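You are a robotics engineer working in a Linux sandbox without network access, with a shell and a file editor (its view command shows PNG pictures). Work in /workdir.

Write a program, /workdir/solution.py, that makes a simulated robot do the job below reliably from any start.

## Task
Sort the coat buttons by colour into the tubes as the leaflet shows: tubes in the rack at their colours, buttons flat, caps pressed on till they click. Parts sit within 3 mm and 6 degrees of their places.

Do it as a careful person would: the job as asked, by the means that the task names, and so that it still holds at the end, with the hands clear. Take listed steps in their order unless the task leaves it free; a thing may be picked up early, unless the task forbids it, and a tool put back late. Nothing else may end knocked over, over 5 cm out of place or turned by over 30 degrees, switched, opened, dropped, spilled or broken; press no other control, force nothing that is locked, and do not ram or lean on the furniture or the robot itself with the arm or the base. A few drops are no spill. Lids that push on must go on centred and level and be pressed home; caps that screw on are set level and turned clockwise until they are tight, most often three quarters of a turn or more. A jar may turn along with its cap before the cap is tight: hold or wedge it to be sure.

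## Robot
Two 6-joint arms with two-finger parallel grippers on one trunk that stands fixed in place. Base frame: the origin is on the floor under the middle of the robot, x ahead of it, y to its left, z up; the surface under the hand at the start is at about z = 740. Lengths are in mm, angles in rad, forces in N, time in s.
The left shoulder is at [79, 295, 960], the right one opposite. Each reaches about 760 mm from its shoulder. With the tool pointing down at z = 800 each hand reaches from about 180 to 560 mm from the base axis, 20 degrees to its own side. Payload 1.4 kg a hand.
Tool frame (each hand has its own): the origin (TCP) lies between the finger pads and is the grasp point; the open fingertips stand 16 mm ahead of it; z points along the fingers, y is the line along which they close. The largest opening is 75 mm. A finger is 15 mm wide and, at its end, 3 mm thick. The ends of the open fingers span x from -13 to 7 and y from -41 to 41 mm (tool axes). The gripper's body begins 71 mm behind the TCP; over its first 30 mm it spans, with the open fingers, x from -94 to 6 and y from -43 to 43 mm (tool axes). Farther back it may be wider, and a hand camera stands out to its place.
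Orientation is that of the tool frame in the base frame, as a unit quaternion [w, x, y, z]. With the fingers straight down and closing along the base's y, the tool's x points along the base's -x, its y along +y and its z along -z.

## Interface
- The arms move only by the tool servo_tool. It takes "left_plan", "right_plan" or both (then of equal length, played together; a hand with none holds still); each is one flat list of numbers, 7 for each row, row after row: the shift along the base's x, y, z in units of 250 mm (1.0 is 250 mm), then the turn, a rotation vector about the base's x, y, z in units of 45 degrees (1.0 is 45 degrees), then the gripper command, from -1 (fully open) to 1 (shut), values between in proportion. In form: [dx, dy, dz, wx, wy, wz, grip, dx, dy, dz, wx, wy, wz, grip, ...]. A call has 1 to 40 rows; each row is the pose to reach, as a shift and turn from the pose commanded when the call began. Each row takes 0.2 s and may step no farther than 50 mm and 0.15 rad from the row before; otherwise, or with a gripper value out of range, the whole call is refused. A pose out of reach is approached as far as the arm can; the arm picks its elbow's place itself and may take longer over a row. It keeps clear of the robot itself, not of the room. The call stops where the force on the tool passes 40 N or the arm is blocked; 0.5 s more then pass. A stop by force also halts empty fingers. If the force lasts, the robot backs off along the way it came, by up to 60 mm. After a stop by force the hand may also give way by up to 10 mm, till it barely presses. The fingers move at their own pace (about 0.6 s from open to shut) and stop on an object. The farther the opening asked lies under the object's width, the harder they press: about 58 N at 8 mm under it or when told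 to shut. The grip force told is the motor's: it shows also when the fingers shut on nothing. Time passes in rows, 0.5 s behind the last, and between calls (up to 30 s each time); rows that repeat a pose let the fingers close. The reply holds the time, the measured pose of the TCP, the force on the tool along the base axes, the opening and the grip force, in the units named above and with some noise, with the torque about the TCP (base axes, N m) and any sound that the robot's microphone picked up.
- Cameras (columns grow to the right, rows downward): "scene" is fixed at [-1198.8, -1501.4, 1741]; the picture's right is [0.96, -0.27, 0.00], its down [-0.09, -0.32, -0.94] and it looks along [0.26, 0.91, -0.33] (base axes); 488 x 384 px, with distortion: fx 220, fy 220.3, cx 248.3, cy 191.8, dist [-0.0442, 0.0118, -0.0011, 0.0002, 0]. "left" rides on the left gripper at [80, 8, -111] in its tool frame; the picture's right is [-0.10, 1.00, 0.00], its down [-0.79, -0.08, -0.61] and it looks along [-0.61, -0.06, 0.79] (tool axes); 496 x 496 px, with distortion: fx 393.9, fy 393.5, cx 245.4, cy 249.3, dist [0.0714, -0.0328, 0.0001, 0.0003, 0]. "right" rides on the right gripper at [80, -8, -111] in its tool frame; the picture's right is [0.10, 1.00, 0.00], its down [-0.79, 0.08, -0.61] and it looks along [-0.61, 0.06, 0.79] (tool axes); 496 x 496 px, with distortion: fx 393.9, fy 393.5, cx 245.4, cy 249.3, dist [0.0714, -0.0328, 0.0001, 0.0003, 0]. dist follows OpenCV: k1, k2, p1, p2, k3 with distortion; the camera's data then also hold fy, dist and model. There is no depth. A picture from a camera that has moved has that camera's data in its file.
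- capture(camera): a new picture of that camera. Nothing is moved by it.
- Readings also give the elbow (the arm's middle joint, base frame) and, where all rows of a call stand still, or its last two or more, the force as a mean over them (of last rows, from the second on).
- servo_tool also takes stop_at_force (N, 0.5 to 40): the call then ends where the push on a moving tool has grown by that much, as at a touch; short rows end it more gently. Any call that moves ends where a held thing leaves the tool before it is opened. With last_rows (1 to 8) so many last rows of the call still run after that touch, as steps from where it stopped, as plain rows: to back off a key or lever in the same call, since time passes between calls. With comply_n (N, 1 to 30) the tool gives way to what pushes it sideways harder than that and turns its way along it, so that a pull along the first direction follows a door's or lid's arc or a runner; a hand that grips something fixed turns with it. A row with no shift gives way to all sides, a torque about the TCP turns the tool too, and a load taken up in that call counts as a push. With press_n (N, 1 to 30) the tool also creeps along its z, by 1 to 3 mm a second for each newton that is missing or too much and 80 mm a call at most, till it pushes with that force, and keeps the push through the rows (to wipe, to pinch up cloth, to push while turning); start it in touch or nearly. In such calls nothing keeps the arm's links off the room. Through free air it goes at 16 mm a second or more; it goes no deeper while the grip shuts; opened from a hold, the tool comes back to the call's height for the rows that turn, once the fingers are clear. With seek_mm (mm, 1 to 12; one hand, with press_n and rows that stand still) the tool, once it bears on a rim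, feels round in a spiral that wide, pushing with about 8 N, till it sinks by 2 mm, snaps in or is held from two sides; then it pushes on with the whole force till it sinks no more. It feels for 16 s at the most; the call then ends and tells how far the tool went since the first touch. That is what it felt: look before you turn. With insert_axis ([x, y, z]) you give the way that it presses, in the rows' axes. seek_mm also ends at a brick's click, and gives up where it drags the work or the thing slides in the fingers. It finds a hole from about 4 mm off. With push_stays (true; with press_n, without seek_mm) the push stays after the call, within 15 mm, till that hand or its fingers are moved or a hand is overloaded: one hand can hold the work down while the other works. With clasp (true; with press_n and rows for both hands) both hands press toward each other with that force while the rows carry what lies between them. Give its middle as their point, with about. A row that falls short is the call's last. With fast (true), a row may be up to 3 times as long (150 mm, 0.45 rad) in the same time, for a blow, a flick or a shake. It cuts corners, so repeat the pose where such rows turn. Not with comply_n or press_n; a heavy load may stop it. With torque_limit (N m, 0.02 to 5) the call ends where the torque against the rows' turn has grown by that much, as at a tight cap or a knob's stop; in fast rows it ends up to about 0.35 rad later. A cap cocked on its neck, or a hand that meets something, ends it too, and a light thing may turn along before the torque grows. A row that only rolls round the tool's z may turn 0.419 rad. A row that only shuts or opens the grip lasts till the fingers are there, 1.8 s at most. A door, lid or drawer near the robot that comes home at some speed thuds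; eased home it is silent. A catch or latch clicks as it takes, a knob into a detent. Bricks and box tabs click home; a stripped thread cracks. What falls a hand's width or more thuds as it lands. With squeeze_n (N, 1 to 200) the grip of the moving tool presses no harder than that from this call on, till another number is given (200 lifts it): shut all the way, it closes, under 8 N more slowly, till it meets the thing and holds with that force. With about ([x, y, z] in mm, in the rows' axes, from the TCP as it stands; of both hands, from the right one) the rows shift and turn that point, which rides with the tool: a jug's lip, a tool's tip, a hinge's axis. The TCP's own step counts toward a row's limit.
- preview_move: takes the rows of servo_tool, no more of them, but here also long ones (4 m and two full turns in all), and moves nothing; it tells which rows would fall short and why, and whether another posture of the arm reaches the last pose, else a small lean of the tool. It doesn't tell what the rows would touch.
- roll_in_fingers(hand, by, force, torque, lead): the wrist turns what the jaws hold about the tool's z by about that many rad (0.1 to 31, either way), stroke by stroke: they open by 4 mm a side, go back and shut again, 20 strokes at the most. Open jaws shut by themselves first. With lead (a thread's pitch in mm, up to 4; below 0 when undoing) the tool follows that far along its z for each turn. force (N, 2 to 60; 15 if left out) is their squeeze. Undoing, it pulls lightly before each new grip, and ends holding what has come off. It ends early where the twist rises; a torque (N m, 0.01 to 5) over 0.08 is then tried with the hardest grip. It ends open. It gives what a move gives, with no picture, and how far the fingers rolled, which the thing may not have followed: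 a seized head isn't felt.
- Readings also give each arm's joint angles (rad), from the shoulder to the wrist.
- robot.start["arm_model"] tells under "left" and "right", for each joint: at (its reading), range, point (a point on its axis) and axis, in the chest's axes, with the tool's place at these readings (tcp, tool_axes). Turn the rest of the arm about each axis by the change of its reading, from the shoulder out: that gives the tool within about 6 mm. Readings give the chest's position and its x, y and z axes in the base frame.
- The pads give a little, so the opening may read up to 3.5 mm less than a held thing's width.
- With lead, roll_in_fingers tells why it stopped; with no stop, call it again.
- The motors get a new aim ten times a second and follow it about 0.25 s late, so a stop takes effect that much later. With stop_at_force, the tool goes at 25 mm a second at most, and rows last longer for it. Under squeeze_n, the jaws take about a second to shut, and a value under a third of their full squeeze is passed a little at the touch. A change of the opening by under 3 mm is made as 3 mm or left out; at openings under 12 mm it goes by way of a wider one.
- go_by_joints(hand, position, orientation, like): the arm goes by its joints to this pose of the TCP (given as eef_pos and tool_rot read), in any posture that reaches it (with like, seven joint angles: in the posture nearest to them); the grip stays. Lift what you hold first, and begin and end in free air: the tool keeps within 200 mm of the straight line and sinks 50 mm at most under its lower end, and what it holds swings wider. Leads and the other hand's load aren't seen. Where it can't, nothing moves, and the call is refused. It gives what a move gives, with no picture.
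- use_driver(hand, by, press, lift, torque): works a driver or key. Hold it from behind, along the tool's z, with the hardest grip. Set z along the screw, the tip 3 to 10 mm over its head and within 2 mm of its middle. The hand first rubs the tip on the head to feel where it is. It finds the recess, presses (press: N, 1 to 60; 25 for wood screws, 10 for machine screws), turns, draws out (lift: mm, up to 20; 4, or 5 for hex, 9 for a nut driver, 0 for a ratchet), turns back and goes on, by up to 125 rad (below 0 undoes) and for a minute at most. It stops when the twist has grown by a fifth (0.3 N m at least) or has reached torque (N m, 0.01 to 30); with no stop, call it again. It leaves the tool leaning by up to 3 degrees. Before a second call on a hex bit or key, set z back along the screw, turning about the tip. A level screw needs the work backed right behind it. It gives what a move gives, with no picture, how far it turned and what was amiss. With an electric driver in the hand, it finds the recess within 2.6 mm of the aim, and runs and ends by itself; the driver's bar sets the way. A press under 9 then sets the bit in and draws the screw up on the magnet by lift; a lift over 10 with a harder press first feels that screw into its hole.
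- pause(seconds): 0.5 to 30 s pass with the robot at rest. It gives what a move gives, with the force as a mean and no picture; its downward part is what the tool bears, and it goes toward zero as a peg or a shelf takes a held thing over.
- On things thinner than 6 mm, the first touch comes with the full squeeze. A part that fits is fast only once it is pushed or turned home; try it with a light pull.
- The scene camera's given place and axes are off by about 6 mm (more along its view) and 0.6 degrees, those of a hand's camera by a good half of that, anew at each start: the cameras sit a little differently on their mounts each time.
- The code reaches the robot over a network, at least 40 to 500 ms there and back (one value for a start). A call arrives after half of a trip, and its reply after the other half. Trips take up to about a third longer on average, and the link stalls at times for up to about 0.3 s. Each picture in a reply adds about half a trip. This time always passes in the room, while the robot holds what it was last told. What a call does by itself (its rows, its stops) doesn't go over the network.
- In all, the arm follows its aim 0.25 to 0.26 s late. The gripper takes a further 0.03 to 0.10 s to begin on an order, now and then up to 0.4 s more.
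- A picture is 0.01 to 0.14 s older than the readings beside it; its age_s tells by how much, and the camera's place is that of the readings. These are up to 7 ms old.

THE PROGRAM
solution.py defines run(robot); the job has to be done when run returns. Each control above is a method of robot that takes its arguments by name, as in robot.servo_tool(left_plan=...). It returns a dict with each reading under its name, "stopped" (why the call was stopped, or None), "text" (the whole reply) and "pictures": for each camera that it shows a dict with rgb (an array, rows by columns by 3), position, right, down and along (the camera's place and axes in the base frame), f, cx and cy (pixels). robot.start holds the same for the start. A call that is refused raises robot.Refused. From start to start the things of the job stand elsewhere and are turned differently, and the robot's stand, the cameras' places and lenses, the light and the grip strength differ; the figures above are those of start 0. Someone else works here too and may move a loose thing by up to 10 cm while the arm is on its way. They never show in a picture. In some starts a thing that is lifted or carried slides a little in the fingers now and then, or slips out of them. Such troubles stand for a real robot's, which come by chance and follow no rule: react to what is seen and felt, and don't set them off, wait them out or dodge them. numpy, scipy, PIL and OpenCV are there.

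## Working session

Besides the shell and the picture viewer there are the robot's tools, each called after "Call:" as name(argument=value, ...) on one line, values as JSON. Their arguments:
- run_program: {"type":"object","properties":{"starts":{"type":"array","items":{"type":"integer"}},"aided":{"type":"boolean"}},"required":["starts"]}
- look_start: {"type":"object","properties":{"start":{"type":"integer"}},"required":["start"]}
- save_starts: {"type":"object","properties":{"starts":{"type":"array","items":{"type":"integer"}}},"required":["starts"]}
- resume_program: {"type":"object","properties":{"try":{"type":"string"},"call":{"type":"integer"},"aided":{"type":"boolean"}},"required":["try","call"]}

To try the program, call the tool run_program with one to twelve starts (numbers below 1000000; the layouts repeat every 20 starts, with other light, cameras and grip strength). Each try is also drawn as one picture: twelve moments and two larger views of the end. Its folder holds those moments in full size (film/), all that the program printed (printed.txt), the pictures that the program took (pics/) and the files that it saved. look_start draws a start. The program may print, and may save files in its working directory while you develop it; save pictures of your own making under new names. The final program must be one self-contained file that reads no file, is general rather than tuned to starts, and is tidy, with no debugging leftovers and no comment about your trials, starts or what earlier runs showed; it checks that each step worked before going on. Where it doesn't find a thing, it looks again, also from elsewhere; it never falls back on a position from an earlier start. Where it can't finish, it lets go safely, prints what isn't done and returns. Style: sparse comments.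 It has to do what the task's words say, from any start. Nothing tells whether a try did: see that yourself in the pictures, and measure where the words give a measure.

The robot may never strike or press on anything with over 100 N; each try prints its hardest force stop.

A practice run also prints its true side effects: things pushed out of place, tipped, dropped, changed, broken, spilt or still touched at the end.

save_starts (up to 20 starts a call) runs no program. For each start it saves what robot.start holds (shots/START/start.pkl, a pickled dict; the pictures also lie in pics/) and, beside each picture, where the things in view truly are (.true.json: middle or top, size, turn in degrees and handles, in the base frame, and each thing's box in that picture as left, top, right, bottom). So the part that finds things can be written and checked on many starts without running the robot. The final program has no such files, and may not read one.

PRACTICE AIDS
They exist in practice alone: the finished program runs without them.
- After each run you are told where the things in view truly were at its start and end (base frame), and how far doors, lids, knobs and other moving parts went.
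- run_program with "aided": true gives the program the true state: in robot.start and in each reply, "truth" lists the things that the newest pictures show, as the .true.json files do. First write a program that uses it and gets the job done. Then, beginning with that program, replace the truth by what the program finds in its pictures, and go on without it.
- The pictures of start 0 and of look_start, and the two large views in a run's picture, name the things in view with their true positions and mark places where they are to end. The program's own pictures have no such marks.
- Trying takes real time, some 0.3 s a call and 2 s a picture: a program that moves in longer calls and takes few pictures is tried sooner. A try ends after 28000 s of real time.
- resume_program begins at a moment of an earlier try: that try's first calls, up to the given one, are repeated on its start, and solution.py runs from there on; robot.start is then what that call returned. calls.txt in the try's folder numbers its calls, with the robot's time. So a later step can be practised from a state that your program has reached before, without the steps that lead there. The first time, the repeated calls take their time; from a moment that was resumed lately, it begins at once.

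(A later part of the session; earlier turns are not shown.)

```bash
cd /workdir; cat src/d_hand.py
```

```text
class Calibration:
    """Kalman filter over both arms' errors and the rack's place."""

    # joint zeros, joint gains, sag, base play, tool shift, camera turn, stand tilt and height
    SIGMA = np.array([0.04] * 6 + [0.006] * 6 + [0.002, 0.002, 0.01, 0.015] + [0.0008]
                     + [1.5] * 3 + [0.006] * 3 + [0.002, 0.002, 2.0])
    N = len(SIGMA)

    def __init__(self):
        self.x = np.zeros(2 * self.N + 3)
        self.x[[16, 16 + self.N]] = 0.0026
        self.P = spread(*self.SIGMA, *self.SIGMA, 1, 1, 1)

    def errors(self, hand, x=None):
        return (self.x if x is None else x)[hand.index * self.N:(hand.index + 1) * self.N]

    def rack(self, x=None):
        x = self.x if x is None else x
        return np.array([x[-3], x[-2], RACK_Z]), rot(UP * x[-1])

    def forget_rack(self, t, yaw):
        self.x[-3:] = t[0], t[1], yaw
        self.P[-3:], self.P[:, -3:] = 0, 0
        self.P[-3:, -3:] = spread(40, 40, 0.15)

    def loosen_rack(self):
        self.P[-3:, -3:] += spread(10, 10, 0.1)

    def predict(self, hand, view):
        """Where the rack should appear in this view's frame, and how that depends on the state."""
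        def apparent(x):
            p, R = hand.camera(view.q, view.play, self.errors(hand, x))
            t, Q = self.rack(x)
            back = view.R @ R.T
            return view.p + back @ (t - p), back @ Q

        t, R = apparent(self.x)
        H = np.zeros((6, len(self.x)))
        for i in [*range(hand.index * self.N, (hand.index + 1) * self.N), -3, -2, -1]:
            x = self.x.copy()
            x[i] += 1e-4
            t1, R1 = apparent(x)
            H[:, i] = np.r_[t1 - t, rotvec(R1 @ R.T)] / 1e-4
        return t, R, H

    def update(self, hand, view, fit):
        self.P[-3:, -3:] += spread(0.1, 0.1, 0.0005)
        noise = np.linalg.inv(fit.info + np.linalg.inv(spread(50, 50, 50, 0.3, 0.3, 0.3)))
        noise += spread(0.5, 0.5, 0.4, 0.004, 0.004, 0.003)
        before = self.x.copy()
        for _ in range(2):
            t, R, H = self.predict(hand, view)
            surprise = np.r_[fit.t - t, rotvec(fit.R @ R.T)] + H @ (self.x - before)
            gain = self.P @ H.T @ np.linalg.inv(H @ self.P @ H.T + noise)
            self.x = before + gain @ surprise
        self.P = self.P - gain @ H @ self.P
        self.P = (self.P + self.P.T) / 2


class Hand:
    """One arm. Poses given to it and told by it are the true ones, as far as the calibration knows."""

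    MIDDLE = np.array([0, 0.6, 1.2, 1.1, 1.57, 0])
    PLAY = 0.0026
    SLACK = np.array([1.6, 6, 5, 4, 2.4, 2.8]) / 1000  # a joint moves only once its aim leads by more
    STIFFNESS = np.array([80, 80, 80, 10, 10, 10]) * 1000.0  # N mm / rad
    WEIGHT = np.array([1, 1, 0.6, 30, 30, 30])
    DAMPING = spread(40, 40, 40, 20, 20, 10)

    def __init__(self, robot, name, calibration):
        start = robot.start
        self.robot, self.name, self.calibration = robot, name, calibration
        self.index, self.side = (0, 1) if name == "left" else (1, -1)
        self.chain = Chain(start["arm_model"][name], np.array(start["chest position"], float))
        self.q = self.q_aim = self.q_goal = self.chain.rest
        self.play = 0.0  # where the base joint stands in its play, -1 to 1
        self.grip = -1.0
        self.strain = 0.0  # the way asked of it since it last moved
        self.drags = [2.2] * 6  # pushes at which the hand still sank through free air
        self.white, self.tints = np.ones(3), []
        p, R = self.chain.tcp, self.chain.tool
        self.aim, self.aim_age = (p, R), 0
        self.heard = ""
        eye, axes = self.told_camera(start["pictures"][name])
        self.told_mount = (eye - p) @ R, R.T @ axes
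        self.mount_shift, self.tip_pixels = np.zeros(3), ([], [])
        self.calibrated = self.parked = False
        self.held = None  # a part, placed in the tool frame
        self.gripped = None  # where in the tool frame that part is expected
        self.source = None  # where it was taken
        self.read(start)

    @staticmethod
    def told_camera(picture):
        axes = np.array([picture["right"], picture["down"], picture["along"]], float).T
        return np.array(picture["position"], float), Rotation.from_matrix(axes).as_matrix()

    def forward(self, q, play=0.0, e=None):
        e = self.calibration.errors(self) if e is None else e
        levers = self.chain.forward(q)[2][2, 1:5] / np.array([60, 100, 200, 200])
        dq = e[:6] + e[6:12] * (q - self.MIDDLE) - np.r_[-e[16] * play, e[12:16] * levers, 0]
        p, R, J = self.chain.forward(q + dq)
        tilt = rot([e[23], e[24], 0])
        return self.chain.shoulder + tilt @ (p + R @ e[17:20] - self.chain.shoulder) + UP * e[25], tilt @ R, J

    def camera(self, q, play, e=None):
        e = self.calibration.errors(self) if e is None else e
        p, R, _ = self.forward(q, play, e)
        eye, axes = self.told_mount
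        turn = rot(e[20:23])
        return p + R @ (TIP + turn @ (eye + self.mount_shift - TIP)), R @ turn @ axes

    def pose(self):
        return self.forward(self.q, self.play)[:2]

    def solve(self, p, R, q=None):
        return self.chain.inverse(p, R, self.q if q is None else q, self.forward)

    def bearing(self, p):
        return np.arctan2(*(p - self.chain.shoulder)[1::-1])

    def guess(self, p):
        return self.MIDDLE + np.r_[-self.side * self.bearing(p), np.zeros(5)]

    def posture(self, p, R, elbow=0.5):
        """Joint angles for this pose with room to spare, or None."""
        q = self.solve(p, R, self.guess(p))
        low, high = self.chain.limits.T
        if q is None or q[2] < elbow or (q < low + 0.08).any() or (q > high - 0.08).any():
            return None
        p, R, _ = self.chain.forward(q)
        eye, body = p + R @ self.told_mount[0], finger_hulls(0)[-1] @ R.T + p
        body_clear = ((body[:, 0] > STAND_X + 14) | (body[:, 2] > STAND_Z + 10)).all()
        return q if body_clear and (eye[0] > STAND_X + 31 or eye[2] > STAND_Z + 24) else None

    def rows(self, aims):
        p0, R0 = self.aim
        plan = [float(v) for p, R in aims for v in (*(p - p0) / 250, *rotvec(R @ R0.T) / (np.pi / 4), self.grip)]
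        return {self.name + "_plan": plan}

    def can_follow(self, postures):
        """Whether the robot would let the arm through these postures."""
        if np.abs(postures[0] - self.q_aim)[[0, 5]].sum() > 2.5:
            postures = [(self.q_aim + postures[0]) / 2] + postures
        try:
            reply = self.robot.preview_move(**self.rows([self.chain.forward(q)[:2] for q in postures]))
        except self.robot.Refused:
            return False
        dbg('print', text='    preview ' + reply['text'][:150]) if 'fall short' in reply['text'] else None  #dbg
        return not any("fall short" in key for key in reply)

    def note(self, p, R):
        q = self.chain.inverse(p, R, self.q)
        q = self.joints if q is None else q
        self.play = float(np.clip(self.play - (q[0] - self.q[0]) / self.PLAY, -1, 1))
        self.q = q

    def read(self, reply):
        self.reply = reply
        self.joints = np.array(reply[self.name + "_joint angles"])[Chain.JOINTS]
        w, x, y, z = reply[self.name + "_tool_rot"]
        self.note(np.array(reply[self.name + "_eef_pos"], float), Rotation.from_quat([x, y, z, w]).as_matrix())
        self.width = reply[self.name + "_width"]
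        self.heard += str(reply.get("heard", ""))
        self.force = np.array(reply[self.name + "_contact_force"], float)

    def send(self, aims, **options):
        """Play aims, given as readings, one a row; tells why the call was stopped, or None."""
        for first in range(0, len(aims), 40):
            self.read(self.robot.servo_tool(**self.rows(aims[first:first + 40]), **options))
            self.aim = aims[first:first + 40][-1]
            self.aim_age += len(aims[first:first + 40])
            stopped = self.reply["stopped"]
            if stopped or any("out of reach" in key for key in self.reply):
                dbg('print', text='OUT ' + str([v for k, v in self.reply.items() if 'out of reach' in k]))  #dbg
                self.q_aim = self.q_goal = self.q
                self.aim, self.aim_age = self.chain.forward(self.q)[:2], np.inf
                return stopped or "out of reach"
        return None

    def renew_aim(self):
        """Rows count from the robot's aim, which drifts and is only roughly known after a stop: set it outright."""
        p, R = self.aim
        x, y, z, w = Rotation.from_matrix(R).as_quat()
        try:
            self.read(self.robot.go_by_joints(hand=self.name, position=list(p), orientation=[w, x, y, z],
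                                              like=list(self.reply[self.name + "_joint angles"])))
            self.aim_age = np.inf if self.reply["stopped"] else 0
        except self.robot.Refused:
            pass

    def drive(self, targets, stride=40.0, rest=0):
        """Lead the joints' aims through these angles."""
        aims = []
        for q in targets:
            (p0, R0, _), (p1, R1, _) = self.chain.forward(self.q_aim), self.chain.forward(q)
            n = int(np.ceil(max(norm(p1 - p0) / stride, norm(rotvec(R1 @ R0.T)) * 360 / stride,
                                np.abs(q - self.q_aim).max() * 200 / stride, 0.1)))
            aims += [self.chain.forward(self.q_aim + k / n * (q - self.q_aim))[:2] for k in range(1, n + 1)]
            self.q_aim = q
        return self.send(aims + aims[-1:] * rest)

    def angles(self, p, R):
        """Heading and pitch, the heading counted from the arm's bearing so that the wrist turns the free way."""
        return np.array([self.bearing(p) + wrap(heading_of(R) - self.bearing(p)), pitch_of(R)])

    def move(self, p, R):
        """Go straight through free air to this pose, to within some millimetres."""
        p0, R0, _ = self.forward(self.q_goal)
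        first, last = self.angles(p0, R0), self.angles(p, R)
        n = int(max(norm(p - p0) / 75, norm(last - first))) + 1
        targets = []
        for k in np.arange(1, n + 1) / n:
            q = self.solve(p0 + k * (p - p0), attitude(*first + k * (last - first)) if k < 1 else R, self.q_goal)
            if q is not None:
                self.q_goal = q
                targets.append(q)
        if q is None:
            self.q_goal = self.q_aim
            raise Trouble("a pose is out of reach")
        return self.drive(targets, rest=1)

    def focus(self):
        """The point that is steered: the load's foot, or the fingers' ends."""
        return self.held.t if self.held else TIP * [0.5, 0, 1]

    def miss(self, p, R):
        """How far that point is from where this pose would have it."""
        p1, R1 = self.pose()
        return p1 - p + (R1 - R) @ self.focus()

    def step(self, p, R, stride=8.0):
        """A short move that also takes up what the joints' friction has left of the last one."""
        q = self.solve(p, R, self.q_goal)
        if q is None:
            raise Trouble("a pose is out of reach")
        p0, R0, _ = self.forward(self.q_goal)
        _, R1, J = self.forward(self.q, self.play)
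        J[:3] += np.cross(J[3:].T, R1 @ self.focus()).T
        J, miss = J * self.WEIGHT[:, None], np.r_[-self.miss(p0, R0), rotvec(R0 @ R1.T)] * self.WEIGHT
        change = q - self.q_goal + np.linalg.solve(J.T @ J + self.DAMPING, J.T @ miss)
        way = np.sign(change)
        slack = np.maximum(0, self.SLACK - way * (self.q_aim - self.joints))
        change += way * slack * np.minimum(1, np.linalg.norm(J, axis=0) * np.abs(change) / 1.5)
        self.q_goal, before = q, self.miss(p, R)
        stopped = self.drive([self.q_aim + change], stride)
        self.strain = 0.0 if norm(self.miss(p, R) - before) > 0.25 * norm(before) else self.strain + norm(before)
        if self.strain > 32 and not stopped:
            return self.relax() or "it is caught"
        return stopped

    def yielding(self, q, force):
        """How far the joints' aims must lead for the fingertips to push with this force."""
        _, R, J = self.chain.forward(q)
        return force @ (J[:3] + np.cross(J[3:].T, R @ TIP).T) / self.STIFFNESS

    def bearing_down(self):
        """The downward push, friction included, that the aim's lead stands for."""
        give = self.chain.forward(self.q)[2][2] @ self.yielding(self.q, UP)
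        return (self.chain.forward(self.q)[0] - self.aim[0])[2] / give

    def touch(self):
        """The downward push beyond what friction takes."""
        return self.bearing_down() - np.median(self.drags[-25:])

    def relax(self):
        """Take the aim back to the tool, so that it presses no more."""
        self.q_goal, self.strain = self.q, 0.0
        return self.drive([self.q], stride=12.0)

    def set_jaws(self, width):
        self.grip = float(np.clip(1 - 2 * width / MAX_OPENING, -1, 1))

    def jaws(self, width, rows=3, **options):
        self.set_jaws(width)
        return self.send([self.aim] * rows, **options)

    def look(self):
        picture = self.robot.capture(camera=self.name)["pictures"][self.name]
        eye, axes = self.told_camera(picture)
        R = axes @ self.told_mount[1].T
        self.note(eye - R @ self.told_mount[0], R)
        view = View(picture, self.white)
        view.q, view.play = self.q, self.play
        self.place_view(view)
        p, R = view.tool
        margin = 3 if self.mount_shift.any() else 16
        view.free = view.without([hull @ R.T + p for hull in finger_hulls(self.width)], margin)
        dbg('view', hand=self, view=view)  #dbg
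        return view

    def place_view(self, view):
        view.p, view.R = self.camera(view.q, view.play)
        view.tool = self.forward(view.q, view.play)[:2]

    def find_fingertips(self, view):
        """Correct the camera's place on the gripper, once each open fingertip has shown thrice at the same pixel."""
        p, R = view.tool
        rows, targets = [], []
        for side, pixels in zip((1, -1), self.tip_pixels):
            tip = p + R @ (TIP + [0, side * (self.width / 2 + 1.1), 0])
            guess = view.project(tip)
            outward = guess - view.project(tip - 10 * R[:, 2] + side * R[:, 1])
            pixel = fingertip_pixel(view, guess, outward / norm(outward))
            pixels += [] if pixel is None else [pixel]
            agreeing = max(([a for a in pixels if norm(a - b) < 0.8] for b in pixels), key=len, default=[])
            if len(agreeing) >= 3:
                ray = view.rays(np.median(agreeing, 0))[0]
                rows.append(np.eye(3) - np.outer(ray, ray) / (ray @ ray))
                targets.append(rows[-1] @ (tip - view.p))
        if len(rows) == 2:
            shift, miss = np.linalg.lstsq(np.vstack(rows), np.concatenate(targets), rcond=None)[:2]
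            dbg('print', text=f'mount {shift @ R} miss {miss[0]:.2f} n {[len(a) for a in self.tip_pixels]}')  #dbg
            if norm(shift) < 14 and miss[0] < 1.5:
                self.mount_shift = shift @ R

    def viewpoint(self, target, distance, pitch, swing=0.0, above=0.36):
        """The pose whose camera has the target at this distance, `above` rad over the picture's middle."""
        eye, axes = self.told_mount
        R = attitude(self.bearing(target) + swing, pitch)
        ray = R @ axes @ np.array([0, -np.sin(above), np.cos(above)])
        return target - distance * ray - R @ eye, R
```

```bash
cd /workdir; sed -n 1,420p src/e_job.py
```

```text
def grip_pose(t, heading, pitch):
    """The pose that has the fingers' ends about the point t, with their low corner at its height."""
    R = attitude(heading, pitch)
    p = t - R @ np.array([1.5 + 3 * np.clip(pitch / 0.35, -1, 1), 0, 16])
    return np.r_[p[:2], t[2] - min(CORNERS @ R[2])], R


class Job:
    # x, y to the hand's own side, z, heading and pitch of the poses from which the table is looked over
    SURVEY = [(250, 300, 985, 0, 0), (310, 250, 1020, 0, 0.15), (300, 350, 1020, 0, 0.13), (410, 300, 1020, 0, 0.2),
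              (265, 240, 1000, -0.1, -0.15), (400, 190, 1020, -0.2, 0.2), (490, 260, 950, 0, 0.35),
              (265, 380, 1000, 0.2, -0.15), (420, 390, 1000, 0, 0.2), (490, 370, 950, 0.1, 0.35),
              (290, 110, 1000, -0.6, 0.05), (400, 70, 1000, -0.5, 0.2)]
    SWINGS = [0] + [side * 0.3 * k for k in range(1, 7) for side in (1, -1)]
    BACK, FORWARD = -0.28, 0.74  # pitches between which a lying tube is tipped past its balance
    PITCHES = sorted(np.arange(-8, 23) * 0.04, key=lambda pitch: max(pitch, -2.5 * pitch))

    def __init__(self, robot):
        self.robot, self.calibration = robot, Calibration()
        self.left, self.right = self.hands = [Hand(robot, name, self.calibration) for name in ("left", "right")]
        self.loose = []
        self.in_rack = {}  # colour: how many buttons its tube holds
        self.capped, self.clicked = set(), set()
        self.failures = Counter()
        self.doubts = []

    # The rack

    def hole(self, colour, rack=None):
        t, R = rack or self.calibration.rack()
        return t + R @ HOLES[colour] - UP * HOLE_DEPTH

    def load_hulls(self, hand, view):
        p, R = view.tool
        return [hand.held.kind.hull(p + R @ hand.held.t, R @ hand.held.R)] if hand.held else []

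    def see_rack(self, hand, view, widely=False):
        """Find the rack in this view and learn from it; gives its pose as this view has it, or None."""
        t, R, H = self.calibration.predict(hand, view)
        hidden = self.load_hulls(hand, view)
        if widely:
            score, guess, yaw = search_rack(view)
            if score < 0.3:
                return None
            fit = fit_rack_widely(view, guess, yaw, view.without(hidden, 5))
        else:
            hidden += [CAP.hull(self.hole(c, (t, R)) + UP * z, R) for c in self.in_rack for z in (12, 25)]
            prior = H @ self.calibration.P @ H.T + spread(1.5, 1.5, 1, 0.006, 0.006, 0.008)
            free = view.without(hidden, 3)
            fit = Fit(view, rack_model, t, R, prior, start=10, free=free)
            if fit.share < 0.8:
                nudged = Fit(view, rack_model, t, R, prior + spread(8, 8, 3, 0.02, 0.02, 0.08), 14, free)
                if nudged.share > max(0.75, fit.share + 0.1):
                    fit = nudged
                    self.calibration.loosen_rack()
                    dbg('print', text='  rack nudged')  #dbg
        dbg('rack', count=fit.count, share=fit.share, dt=fit.t - t, dr=np.degrees(rotvec(fit.R @ R.T)))  #dbg
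        if fit.count < 40 or fit.share < 0.65 or not labels_agree(view, fit.t, fit.R):
            return None
        if widely and not (self.calibration.P[-1, -1] < 0.5 and norm(fit.t - t) < 45 and not hand.calibrated):
            self.calibration.forget_rack(fit.t, yaw_of(fit.R))
        self.calibration.update(hand, view, fit)
        p, Q = view.p, view.R
        hand.place_view(view)
        return view.p + view.R @ Q.T @ (fit.t - p), view.R @ Q.T @ fit.R

    def view_from(self, hand, target, distance, pitch, swing=0.0):
        for more in np.arange(0, 0.7, 0.06):
            p, R = hand.viewpoint(target, distance, pitch + more, swing)
            if hand.posture(p, R) is not None:
                self.travel(hand, p, R)
                return hand.look()
        return None

    def look_over(self, hand, x, y, z, heading, pitch):
        """A view from high up; y and the heading count toward the hand's own side."""
        p, R = np.array([x, hand.side * y, z], float), attitude(hand.side * heading, pitch)
        for _ in range(12):
            if hand.posture(p, R, elbow=0.3) is not None:
                break
            p = p - rot(UP * hand.bearing(p)) @ [6, 0, 6]
        self.travel(hand, p, R)
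        view = hand.look()
        view.free = view.without(self.load_hulls(hand, view), 5)
        if not hand.calibrated:
            hand.tints.append(table_white(view))
            hand.white = np.median(hand.tints, 0)
            view.balance(hand.white)
        return view

    def find_rack(self, hand):
        for x, y in ((335, 85), (270, 130), (400, 110), (300, 0)):
            view = self.look_over(hand, x, y, 1025, -0.66, 0.19)
            score, t, _ = search_rack(view)
            if score < 0.5 or not hand.calibrated:
                view = score > 0.2 and self.view_from(hand, t, 300, 0)
            if view and self.see_rack(hand, view, widely=True):
                return
        raise Trouble("the rack is not to be seen")

    def calibrate(self, hand):
        for pose in self.SURVEY:
            if not hand.mount_shift.any():
                hand.find_fingertips(self.look_over(hand, *pose))
        self.find_rack(hand)
        for distance, pitch, swing in ((250, 0.5, 0), (240, 0.15, 0.7), (240, 0.15, -0.7), (190, 0.3, 0)):
            view = self.view_from(hand, self.calibration.rack()[0], distance, pitch, swing)
            if view and not self.see_rack(hand, view):
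                self.find_rack(hand)
        hand.calibrated = True

    # Moving about

    def lowest(self, hand, p, R):
        """Height of the lowest point of the hand and its load in this pose."""
        return p[2] + min(*CORNERS @ R[2], hand.focus() @ R[2])

    def raised(self, hand, p, R):
        """The pose lifted to the carrying height, and drawn in where the arm is too short for that."""
        p = p + UP * max(0, CARRY_Z - self.lowest(hand, p, R))
        for _ in range(10):
            if hand.solve(p, R, hand.guess(p)) is not None:
                break
            p = p - rot(UP * hand.bearing(p)) @ [4, 0, 0]
        return p, R

    def check(self, hand, stopped):
        if hand.held and hand.width < 2 * hand.held.kind.radius - 8:
            part, hand.held = hand.held, None
            dbg('slip', hand=hand)  #dbg
            raise Trouble(f"the {part} slipped out of the fingers")
        if stopped:
            raise Trouble(f"the {hand.name} arm was stopped: {stopped}")

    def go(self, hand, p, R):
        self.check(hand, hand.move(p, R))

    def step(self, hand, p, R, stride=8.0):
        self.check(hand, hand.step(p, R, stride))

    def lift(self, hand):
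        p, R = hand.forward(hand.q_goal)[:2]
        if self.lowest(hand, p, R) < CARRY_Z - 8:
            p, R = self.raised(hand, p, R)
            stopped = hand.move(p, R)
            if stopped == "out of reach":
                stopped = hand.move(p - rot(UP * hand.bearing(p)) @ [30, 0, 0], R)
            self.check(hand, stopped)
        if hand.aim_age > 120:
            hand.renew_aim()

    def make_way_for(self, hand):
        other = self.hands[1 - hand.index]
        if not other.parked:
            self.park(other)

    def travel(self, hand, p, R):
        """Go to a pose, crossing the table high enough to clear all that stands on it."""
        self.make_way_for(hand)
        hand.parked = False
        self.lift(hand)
        self.go(hand, *self.raised(hand, p, R))
        if self.lowest(hand, p, R) < CARRY_Z - 1:
            self.step(hand, p, R, stride=20.0)

    def park(self, hand):
        self.lift(hand)
        self.go(hand, np.array([200.0, hand.side * 450, 985]), attitude(hand.side * 0.8, 0))
        hand.parked = True

    def come_down(self, hand, p, R, within, height):
        """Near a pose from above, staying the higher the farther off it the hand is; tells whether it got there."""
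        path = []  #dbg
        for _ in range(16):
            miss = hand.miss(p, R)
            path.append((norm(miss[:2]), miss[2], hand.bearing_down()))  #dbg
            if (norm(miss[:2]) < within and abs(miss[2]) < height) or hand.touch() > 4.5:
                break
            above = max(0.45 * (miss[2] - 4), min(norm(miss[:2]) - 2 * within, 8), 0)
            self.step(hand, p + UP * above, R)
        dbg('path', name='down', path=path)  #dbg
        miss = hand.miss(p, R)
        return norm(miss[:2]) < 1.5 * within and abs(miss[2]) < 1.6 * height

    def sink(self, hand, p, R, depth, within, newtons):
        """Step down the upright line through p, to this depth or until the hand bears on something."""
        heights = []
        path = []  #dbg
        for _ in range(30):
            miss = hand.miss(p, R)
            off, height = norm(miss[:2]), miss[2]
            heights.append(height)
            path.append((*(miss @ rot(UP * heading_of(R))), hand.bearing_down()))  #dbg
            stalled = len(heights) > 2 and heights[-3] - height < 0.9
            if height < -depth or (height < 0 and off > within + 2) or (stalled and hand.touch() > newtons):
                break
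            centred = height < 0 or off < within + 0.25 * height
            self.step(hand, p + UP * (height - 2 if centred else max(height, 2.5)), R)
            if hand.miss(p, R)[2] < height - 1.5:
                hand.drags.append(hand.bearing_down())
        dbg('path', name='sink', path=path)  #dbg
        return hand.miss(p, R)

    # Loose parts

    def to_do(self, kind):
        if kind is BUTTON:
            return sum(BUTTON_COUNT.values()) - sum(self.in_rack.values())
        return len(COLOURS) - len(self.in_rack if kind is TUBE else self.capped)

    def over_rack(self, t, margin):
        origin, R = self.calibration.rack()
        return (np.abs((t - origin) @ R)[:2] < np.array(RACK_HALF) + margin).all()

    def in_reach(self, t):
        return any(norm((t - hand.chain.shoulder)[:2]) < 630 for hand in self.hands)

    def note_sighting(self, part):
        known = next((old for old in self.loose if old.kind is part.kind and old.may_be(part.colour)
                      and norm((old.t - part.t)[:2]) < 14), None)
        if known is None:
            self.loose.append(part)
            return
        known.sightings += 1
        known.t = known.t + (part.t - known.t) / known.sightings
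        if part.colour == "yellow":
            known.colour = "yellow"

    def survey(self, hand, kinds, wanted):
        """Look over one side of the table, until all that is left to do has been seen from two viewpoints."""
        for x, y, z, heading, pitch in self.SURVEY:
            seen = [part for part in self.loose if part.sightings > 1]
            if any(map(wanted, seen)) and all(sum(part.kind is kind for part in seen) >= self.to_do(kind) for kind in kinds):
                break
            view = self.look_over(hand, x, y, z, heading, pitch)
            middle = view.p + rot(UP * hand.side * heading) @ [220, 0, 0]
            for kind in kinds:
                for part in find_parts(view, kind, middle, 230, [TRAY_Z]):
                    if self.in_reach(part.t) and not self.over_rack(part.t, 5):
                        self.note_sighting(part)
        dbg('print', text='loose ' + ', '.join(f'{p.colour[:2]}{p.kind.name[0]}{p.sightings} {p.t[0]:.0f} {p.t[1]:.0f}' for p in self.loose if p.kind in kinds))  #dbg

    def candidates(self, kind, colour):
        """Loose parts that may be the one wanted, the likeliest first; the table is looked over when none is left."""
        def wanted(part):
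            return part.kind is kind and part.may_be(colour)

        def listed(sightings):
            while True:
                parts = [part for part in self.loose if wanted(part) and part.sightings >= sightings]
                if not parts:
                    return
                yield min(parts, key=lambda part: (part.sightings < 2, part.colour != colour))

        yield from listed(2)
        kinds = (BUTTON,) if kind is BUTTON else (TUBE, CAP)
        for part in self.loose:
            part.sightings *= part.kind not in kinds
        for hand in self.hands[::1 if kind is BUTTON else -1]:
            self.survey(hand, kinds, wanted)
            yield from listed(1)

    def free_spot(self, legs, height=0, elbow=None):
        """A bare place on the table that these hands reach with these pitches, or None."""
        hand = legs[0][0]
        for x, y, heading in ((290, 60, -0.5), (350, 120, -0.5), (270, 160, -0.6), (380, 20, -0.5)):
            view = self.look_over(hand, x, y, 1010, heading, 0.1)
            spots = [t for t, room in plain_table(view, np.array([400.0, 0]))
                     if room > 38 and t[0] > 255 and not self.over_rack(t, 45)]
            dbg('spots', spots=spots)  #dbg
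            spots.sort(key=lambda t: max(norm(t - h.chain.shoulder) for h, _ in legs))
            for t in spots[::len(spots) // 25 + 1]:
                if all(any(self.approaches(h, t + UP * height, pitch, elbow)) for h, pitch in legs):
                    return t
        return None

    # Taking a part

    def camera_clears(self, hand, p, R, t):
        """Whether the camera stays above the rack and the loose parts, and sees the point t past the stand."""
        eye = p + R @ hand.told_mount[0]
        tops = [part.t[2] + part.kind.height for part in self.loose if norm((part.t - eye)[:2]) < 55]
        in_sight = (t[0] - 22 - eye[0]) * (eye[2] - STAND_Z) > (STAND_X - eye[0]) * (eye[2] - t[2]) or eye[0] > STAND_X
        return in_sight and eye[2] - 35 > max(tops + [RACK_Z + 33 if self.over_rack(eye, 30) else TRAY_Z + 8])

    def approaches(self, hand, t, pitch, elbow=None, below=8.0, swings=SWINGS):
        """Headings in which the fingers can come down to the point t, each with its postures high and low."""
        elbow = elbow or 1.05 - 0.7 * max(pitch, 0)
        for swing in swings:
            heading = hand.bearing(t) + swing
            p, R = grip_pose(t, heading, pitch)
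            low = hand.posture(p - UP * below, R, elbow + 0.3 * min(1.5, abs(swing)))
            high = None if low is None else hand.posture(p + UP * (CARRY_Z + 10 - t[2]), R, elbow - 0.25)
            if high is not None and self.camera_clears(hand, p, R, t):
                yield heading, high, low

    def heading_to(self, hand, t, pitch, fits=lambda heading: True, **options):
        for heading, high, low in self.approaches(hand, t, pitch, **options):
            if fits(heading):
                self.make_way_for(hand)
                if hand.can_follow([high, low]):
                    return heading
        return None

    def nearest_first(self, t):
        return sorted(self.hands, key=lambda hand: norm(t - hand.chain.shoulder))

    def easiest(self, t):
        """The hand that reaches the point t with the least lean of the fingers, and that pitch."""
        hands = self.nearest_first(t)
        return next(((hand, pitch) for pitch in self.PITCHES for hand in hands if any(self.approaches(hand, t, pitch))),
                    (hands[0], self.PITCHES[-1]))

    def plan(self, part, goal):
        """The hand, the heading and the least pitch with which a part can be taken and set down level; or None."""
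        def room_for_fingers(heading):
            across = attitude(heading, 0)[:, 1] * (part.kind.radius + 8)
            others = [other for other in self.loose if other.sightings > 1
                      and norm((other.t - part.t)[:2]) > other.kind.radius + part.kind.radius - 6]
            return all(abs(np.sin(heading - blocked)) > 0.5 for blocked in part.blocked) and all(
                norm((part.t + side * across - other.t)[:2]) > other.kind.radius + 8 for side in (1, -1) for other in others)

        start, end = (t + UP * part.kind.grip_height for t in (part.t, goal))
        for pitch in self.PITCHES:
            for hand in self.nearest_first(part.t):
                if all(any(self.approaches(hand, t, pitch)) for t in (start, end)):
                    heading = self.heading_to(hand, start, pitch, room_for_fingers)
                    if heading is not None and self.heading_to(hand, end, pitch) is not None:
                        return hand, heading, pitch
        return None

    def see_again(self, hand, part):
        """Renew a part's place from a close picture and tell its colour; one that is gone is forgotten."""
        view = hand.look()
        if part.kind is BUTTON:
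            t = locate_button(view, part.t, np.eye(3), reach=(20, 20))
            colour = None if t is None else colour_of(view, BUTTON, t)
        elif part.kind is FALLEN:
            fit = max((fit_fallen_tube(view, part.t + rolled * part.R[:, 1], yaw_of(part.R) + np.array([0, -0.3, 0.3]))
                       for rolled in (0, -14, 14, -28, 28)), key=lambda fit: fit.count)
            dbg('print', text=f'  fallen share {fit.share:.2f} yaw {np.degrees(yaw_of(fit.R)):.0f}')  #dbg
            t, part.R, colour = fit.t, fit.R, part.colour if fit.share > 0.55 else None
        else:
            found = find_parts(view, part.kind, part.t, 22, part.base + np.arange(-9, 10, 3), play=3.0)
            t, colour = (found[0].t, found[0].colour) if found else (None, None)
        dbg('print', text=f'  see {part} ' + (f'{colour} {t - part.t} z {t[2]:.1f}' if colour else 'GONE'))  #dbg
        if colour:
            part.t = t
        else:
            self.loose.remove(part)
        return colour

    def feel_floor(self, hand, part, p, R):
        """Touch down beside a button, as pictures don't tell its height finely enough; tells whether that worked."""
        for _ in range(3):
            self.come_down(hand, p + UP * 7, R, within=1.8, height=2.0)
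            self.sink(hand, p, R, depth=11, within=2.0, newtons=2.0)
            if hand.touch() > 2.0:
                break
        floor, push = self.lowest(hand, *hand.pose()), hand.touch()
        dbg('print', text=f'  floor {floor - part.t[2]:.1f}')  #dbg
        if abs(floor - part.base) > 10:
            return False
        part.t[2] = floor
        seen = self.see_again(hand, part)
        # Under the touch the arm gives a little more than it reads.
        part.t += push * rot(UP * heading_of(R)) @ [1.2 * np.sin(pitch_of(R)), 0, 0.2]
        hand.relax()
        return bool(seen)

    def lies_well(self, hand, button, tolerance):
        """Whether a gripped button has its widest ring on the pads, and its foot clear of the fingers' ends."""
        p, R = hand.pose()
        t = locate_button(hand.look(), button.t, np.eye(3), reach=(8, 8))
        button.t = button.t if t is None else t
        x, _, z = (button.t + UP * 3.2 - p) @ R - TIP
        clearance = self.lowest(hand, p, R) - button.t[2]
        dbg('print', text=f'  lies x {x:.1f} z {z:.1f} clearance {clearance:.1f}')  #dbg
        return -9 < x < tolerance and z < tolerance and clearance > 1.1 - tolerance

    def grip(self, hand, part, heading, pitch):
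        """Shut the fingers on a part, and anew if they hold it poorly; tells whether they have it."""
        kind = part.kind
        for attempt in range(4):
            p, R = grip_pose(part.t + UP * kind.grip_height, heading, pitch)
            if not self.come_down(hand, p, R, within=1.8, height=0.7 if kind is BUTTON else 1.5):
                break
            hand.jaws(0, rows=6, squeeze_n=kind.squeeze)
            dbg('print', text=f'  grip miss {hand.miss(p, R) @ rot(UP * heading)} width {hand.width}')  #dbg
            spans = -6.5 < hand.width - 2 * kind.radius < 1.5
            if spans and (kind is not BUTTON or self.lies_well(hand, part, 0.2 + 0.25 * attempt)):
                return True
            hand.jaws(2 * kind.radius + 12)
            if not spans:
                break
        return False

    def take(self, part, colour, hand, heading, pitch):
        """Grip a part, if a close look shows it there and of this colour; tells whether it did."""
        def pose(height):
            return grip_pose(part.t + UP * height, heading, pitch)

        kind = part.kind
        dbg('print', text=f'pick {part} {hand.name} pitch {np.degrees(pitch):.0f} swing {heading - hand.bearing(part.t):.1f}')  #dbg
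        hand.set_jaws(2 * kind.radius + 12)
        self.travel(hand, *pose(max(50, kind.height + 30)))
        part.colour, part.sure = self.see_again(hand, part), True
        if part.colour != colour or (kind is FALLEN and abs(np.sin(yaw_of(part.R) - heading)) > 0.25):
            return False
        self.come_down(hand, *pose(max(15, kind.height + 7)), within=2.5, height=3.5)
        if not self.see_again(hand, part):
            return False
        if not ((kind is not BUTTON or self.feel_floor(hand, part, *pose(0))) and self.grip(hand, part, heading, pitch)):
            hand.relax()
            part.blocked = part.blocked[-1:] + [heading]
            raise Trouble(f"the fingers did not get hold of the {part}")
        self.loose.remove(part)
        p, R = hand.pose()
```

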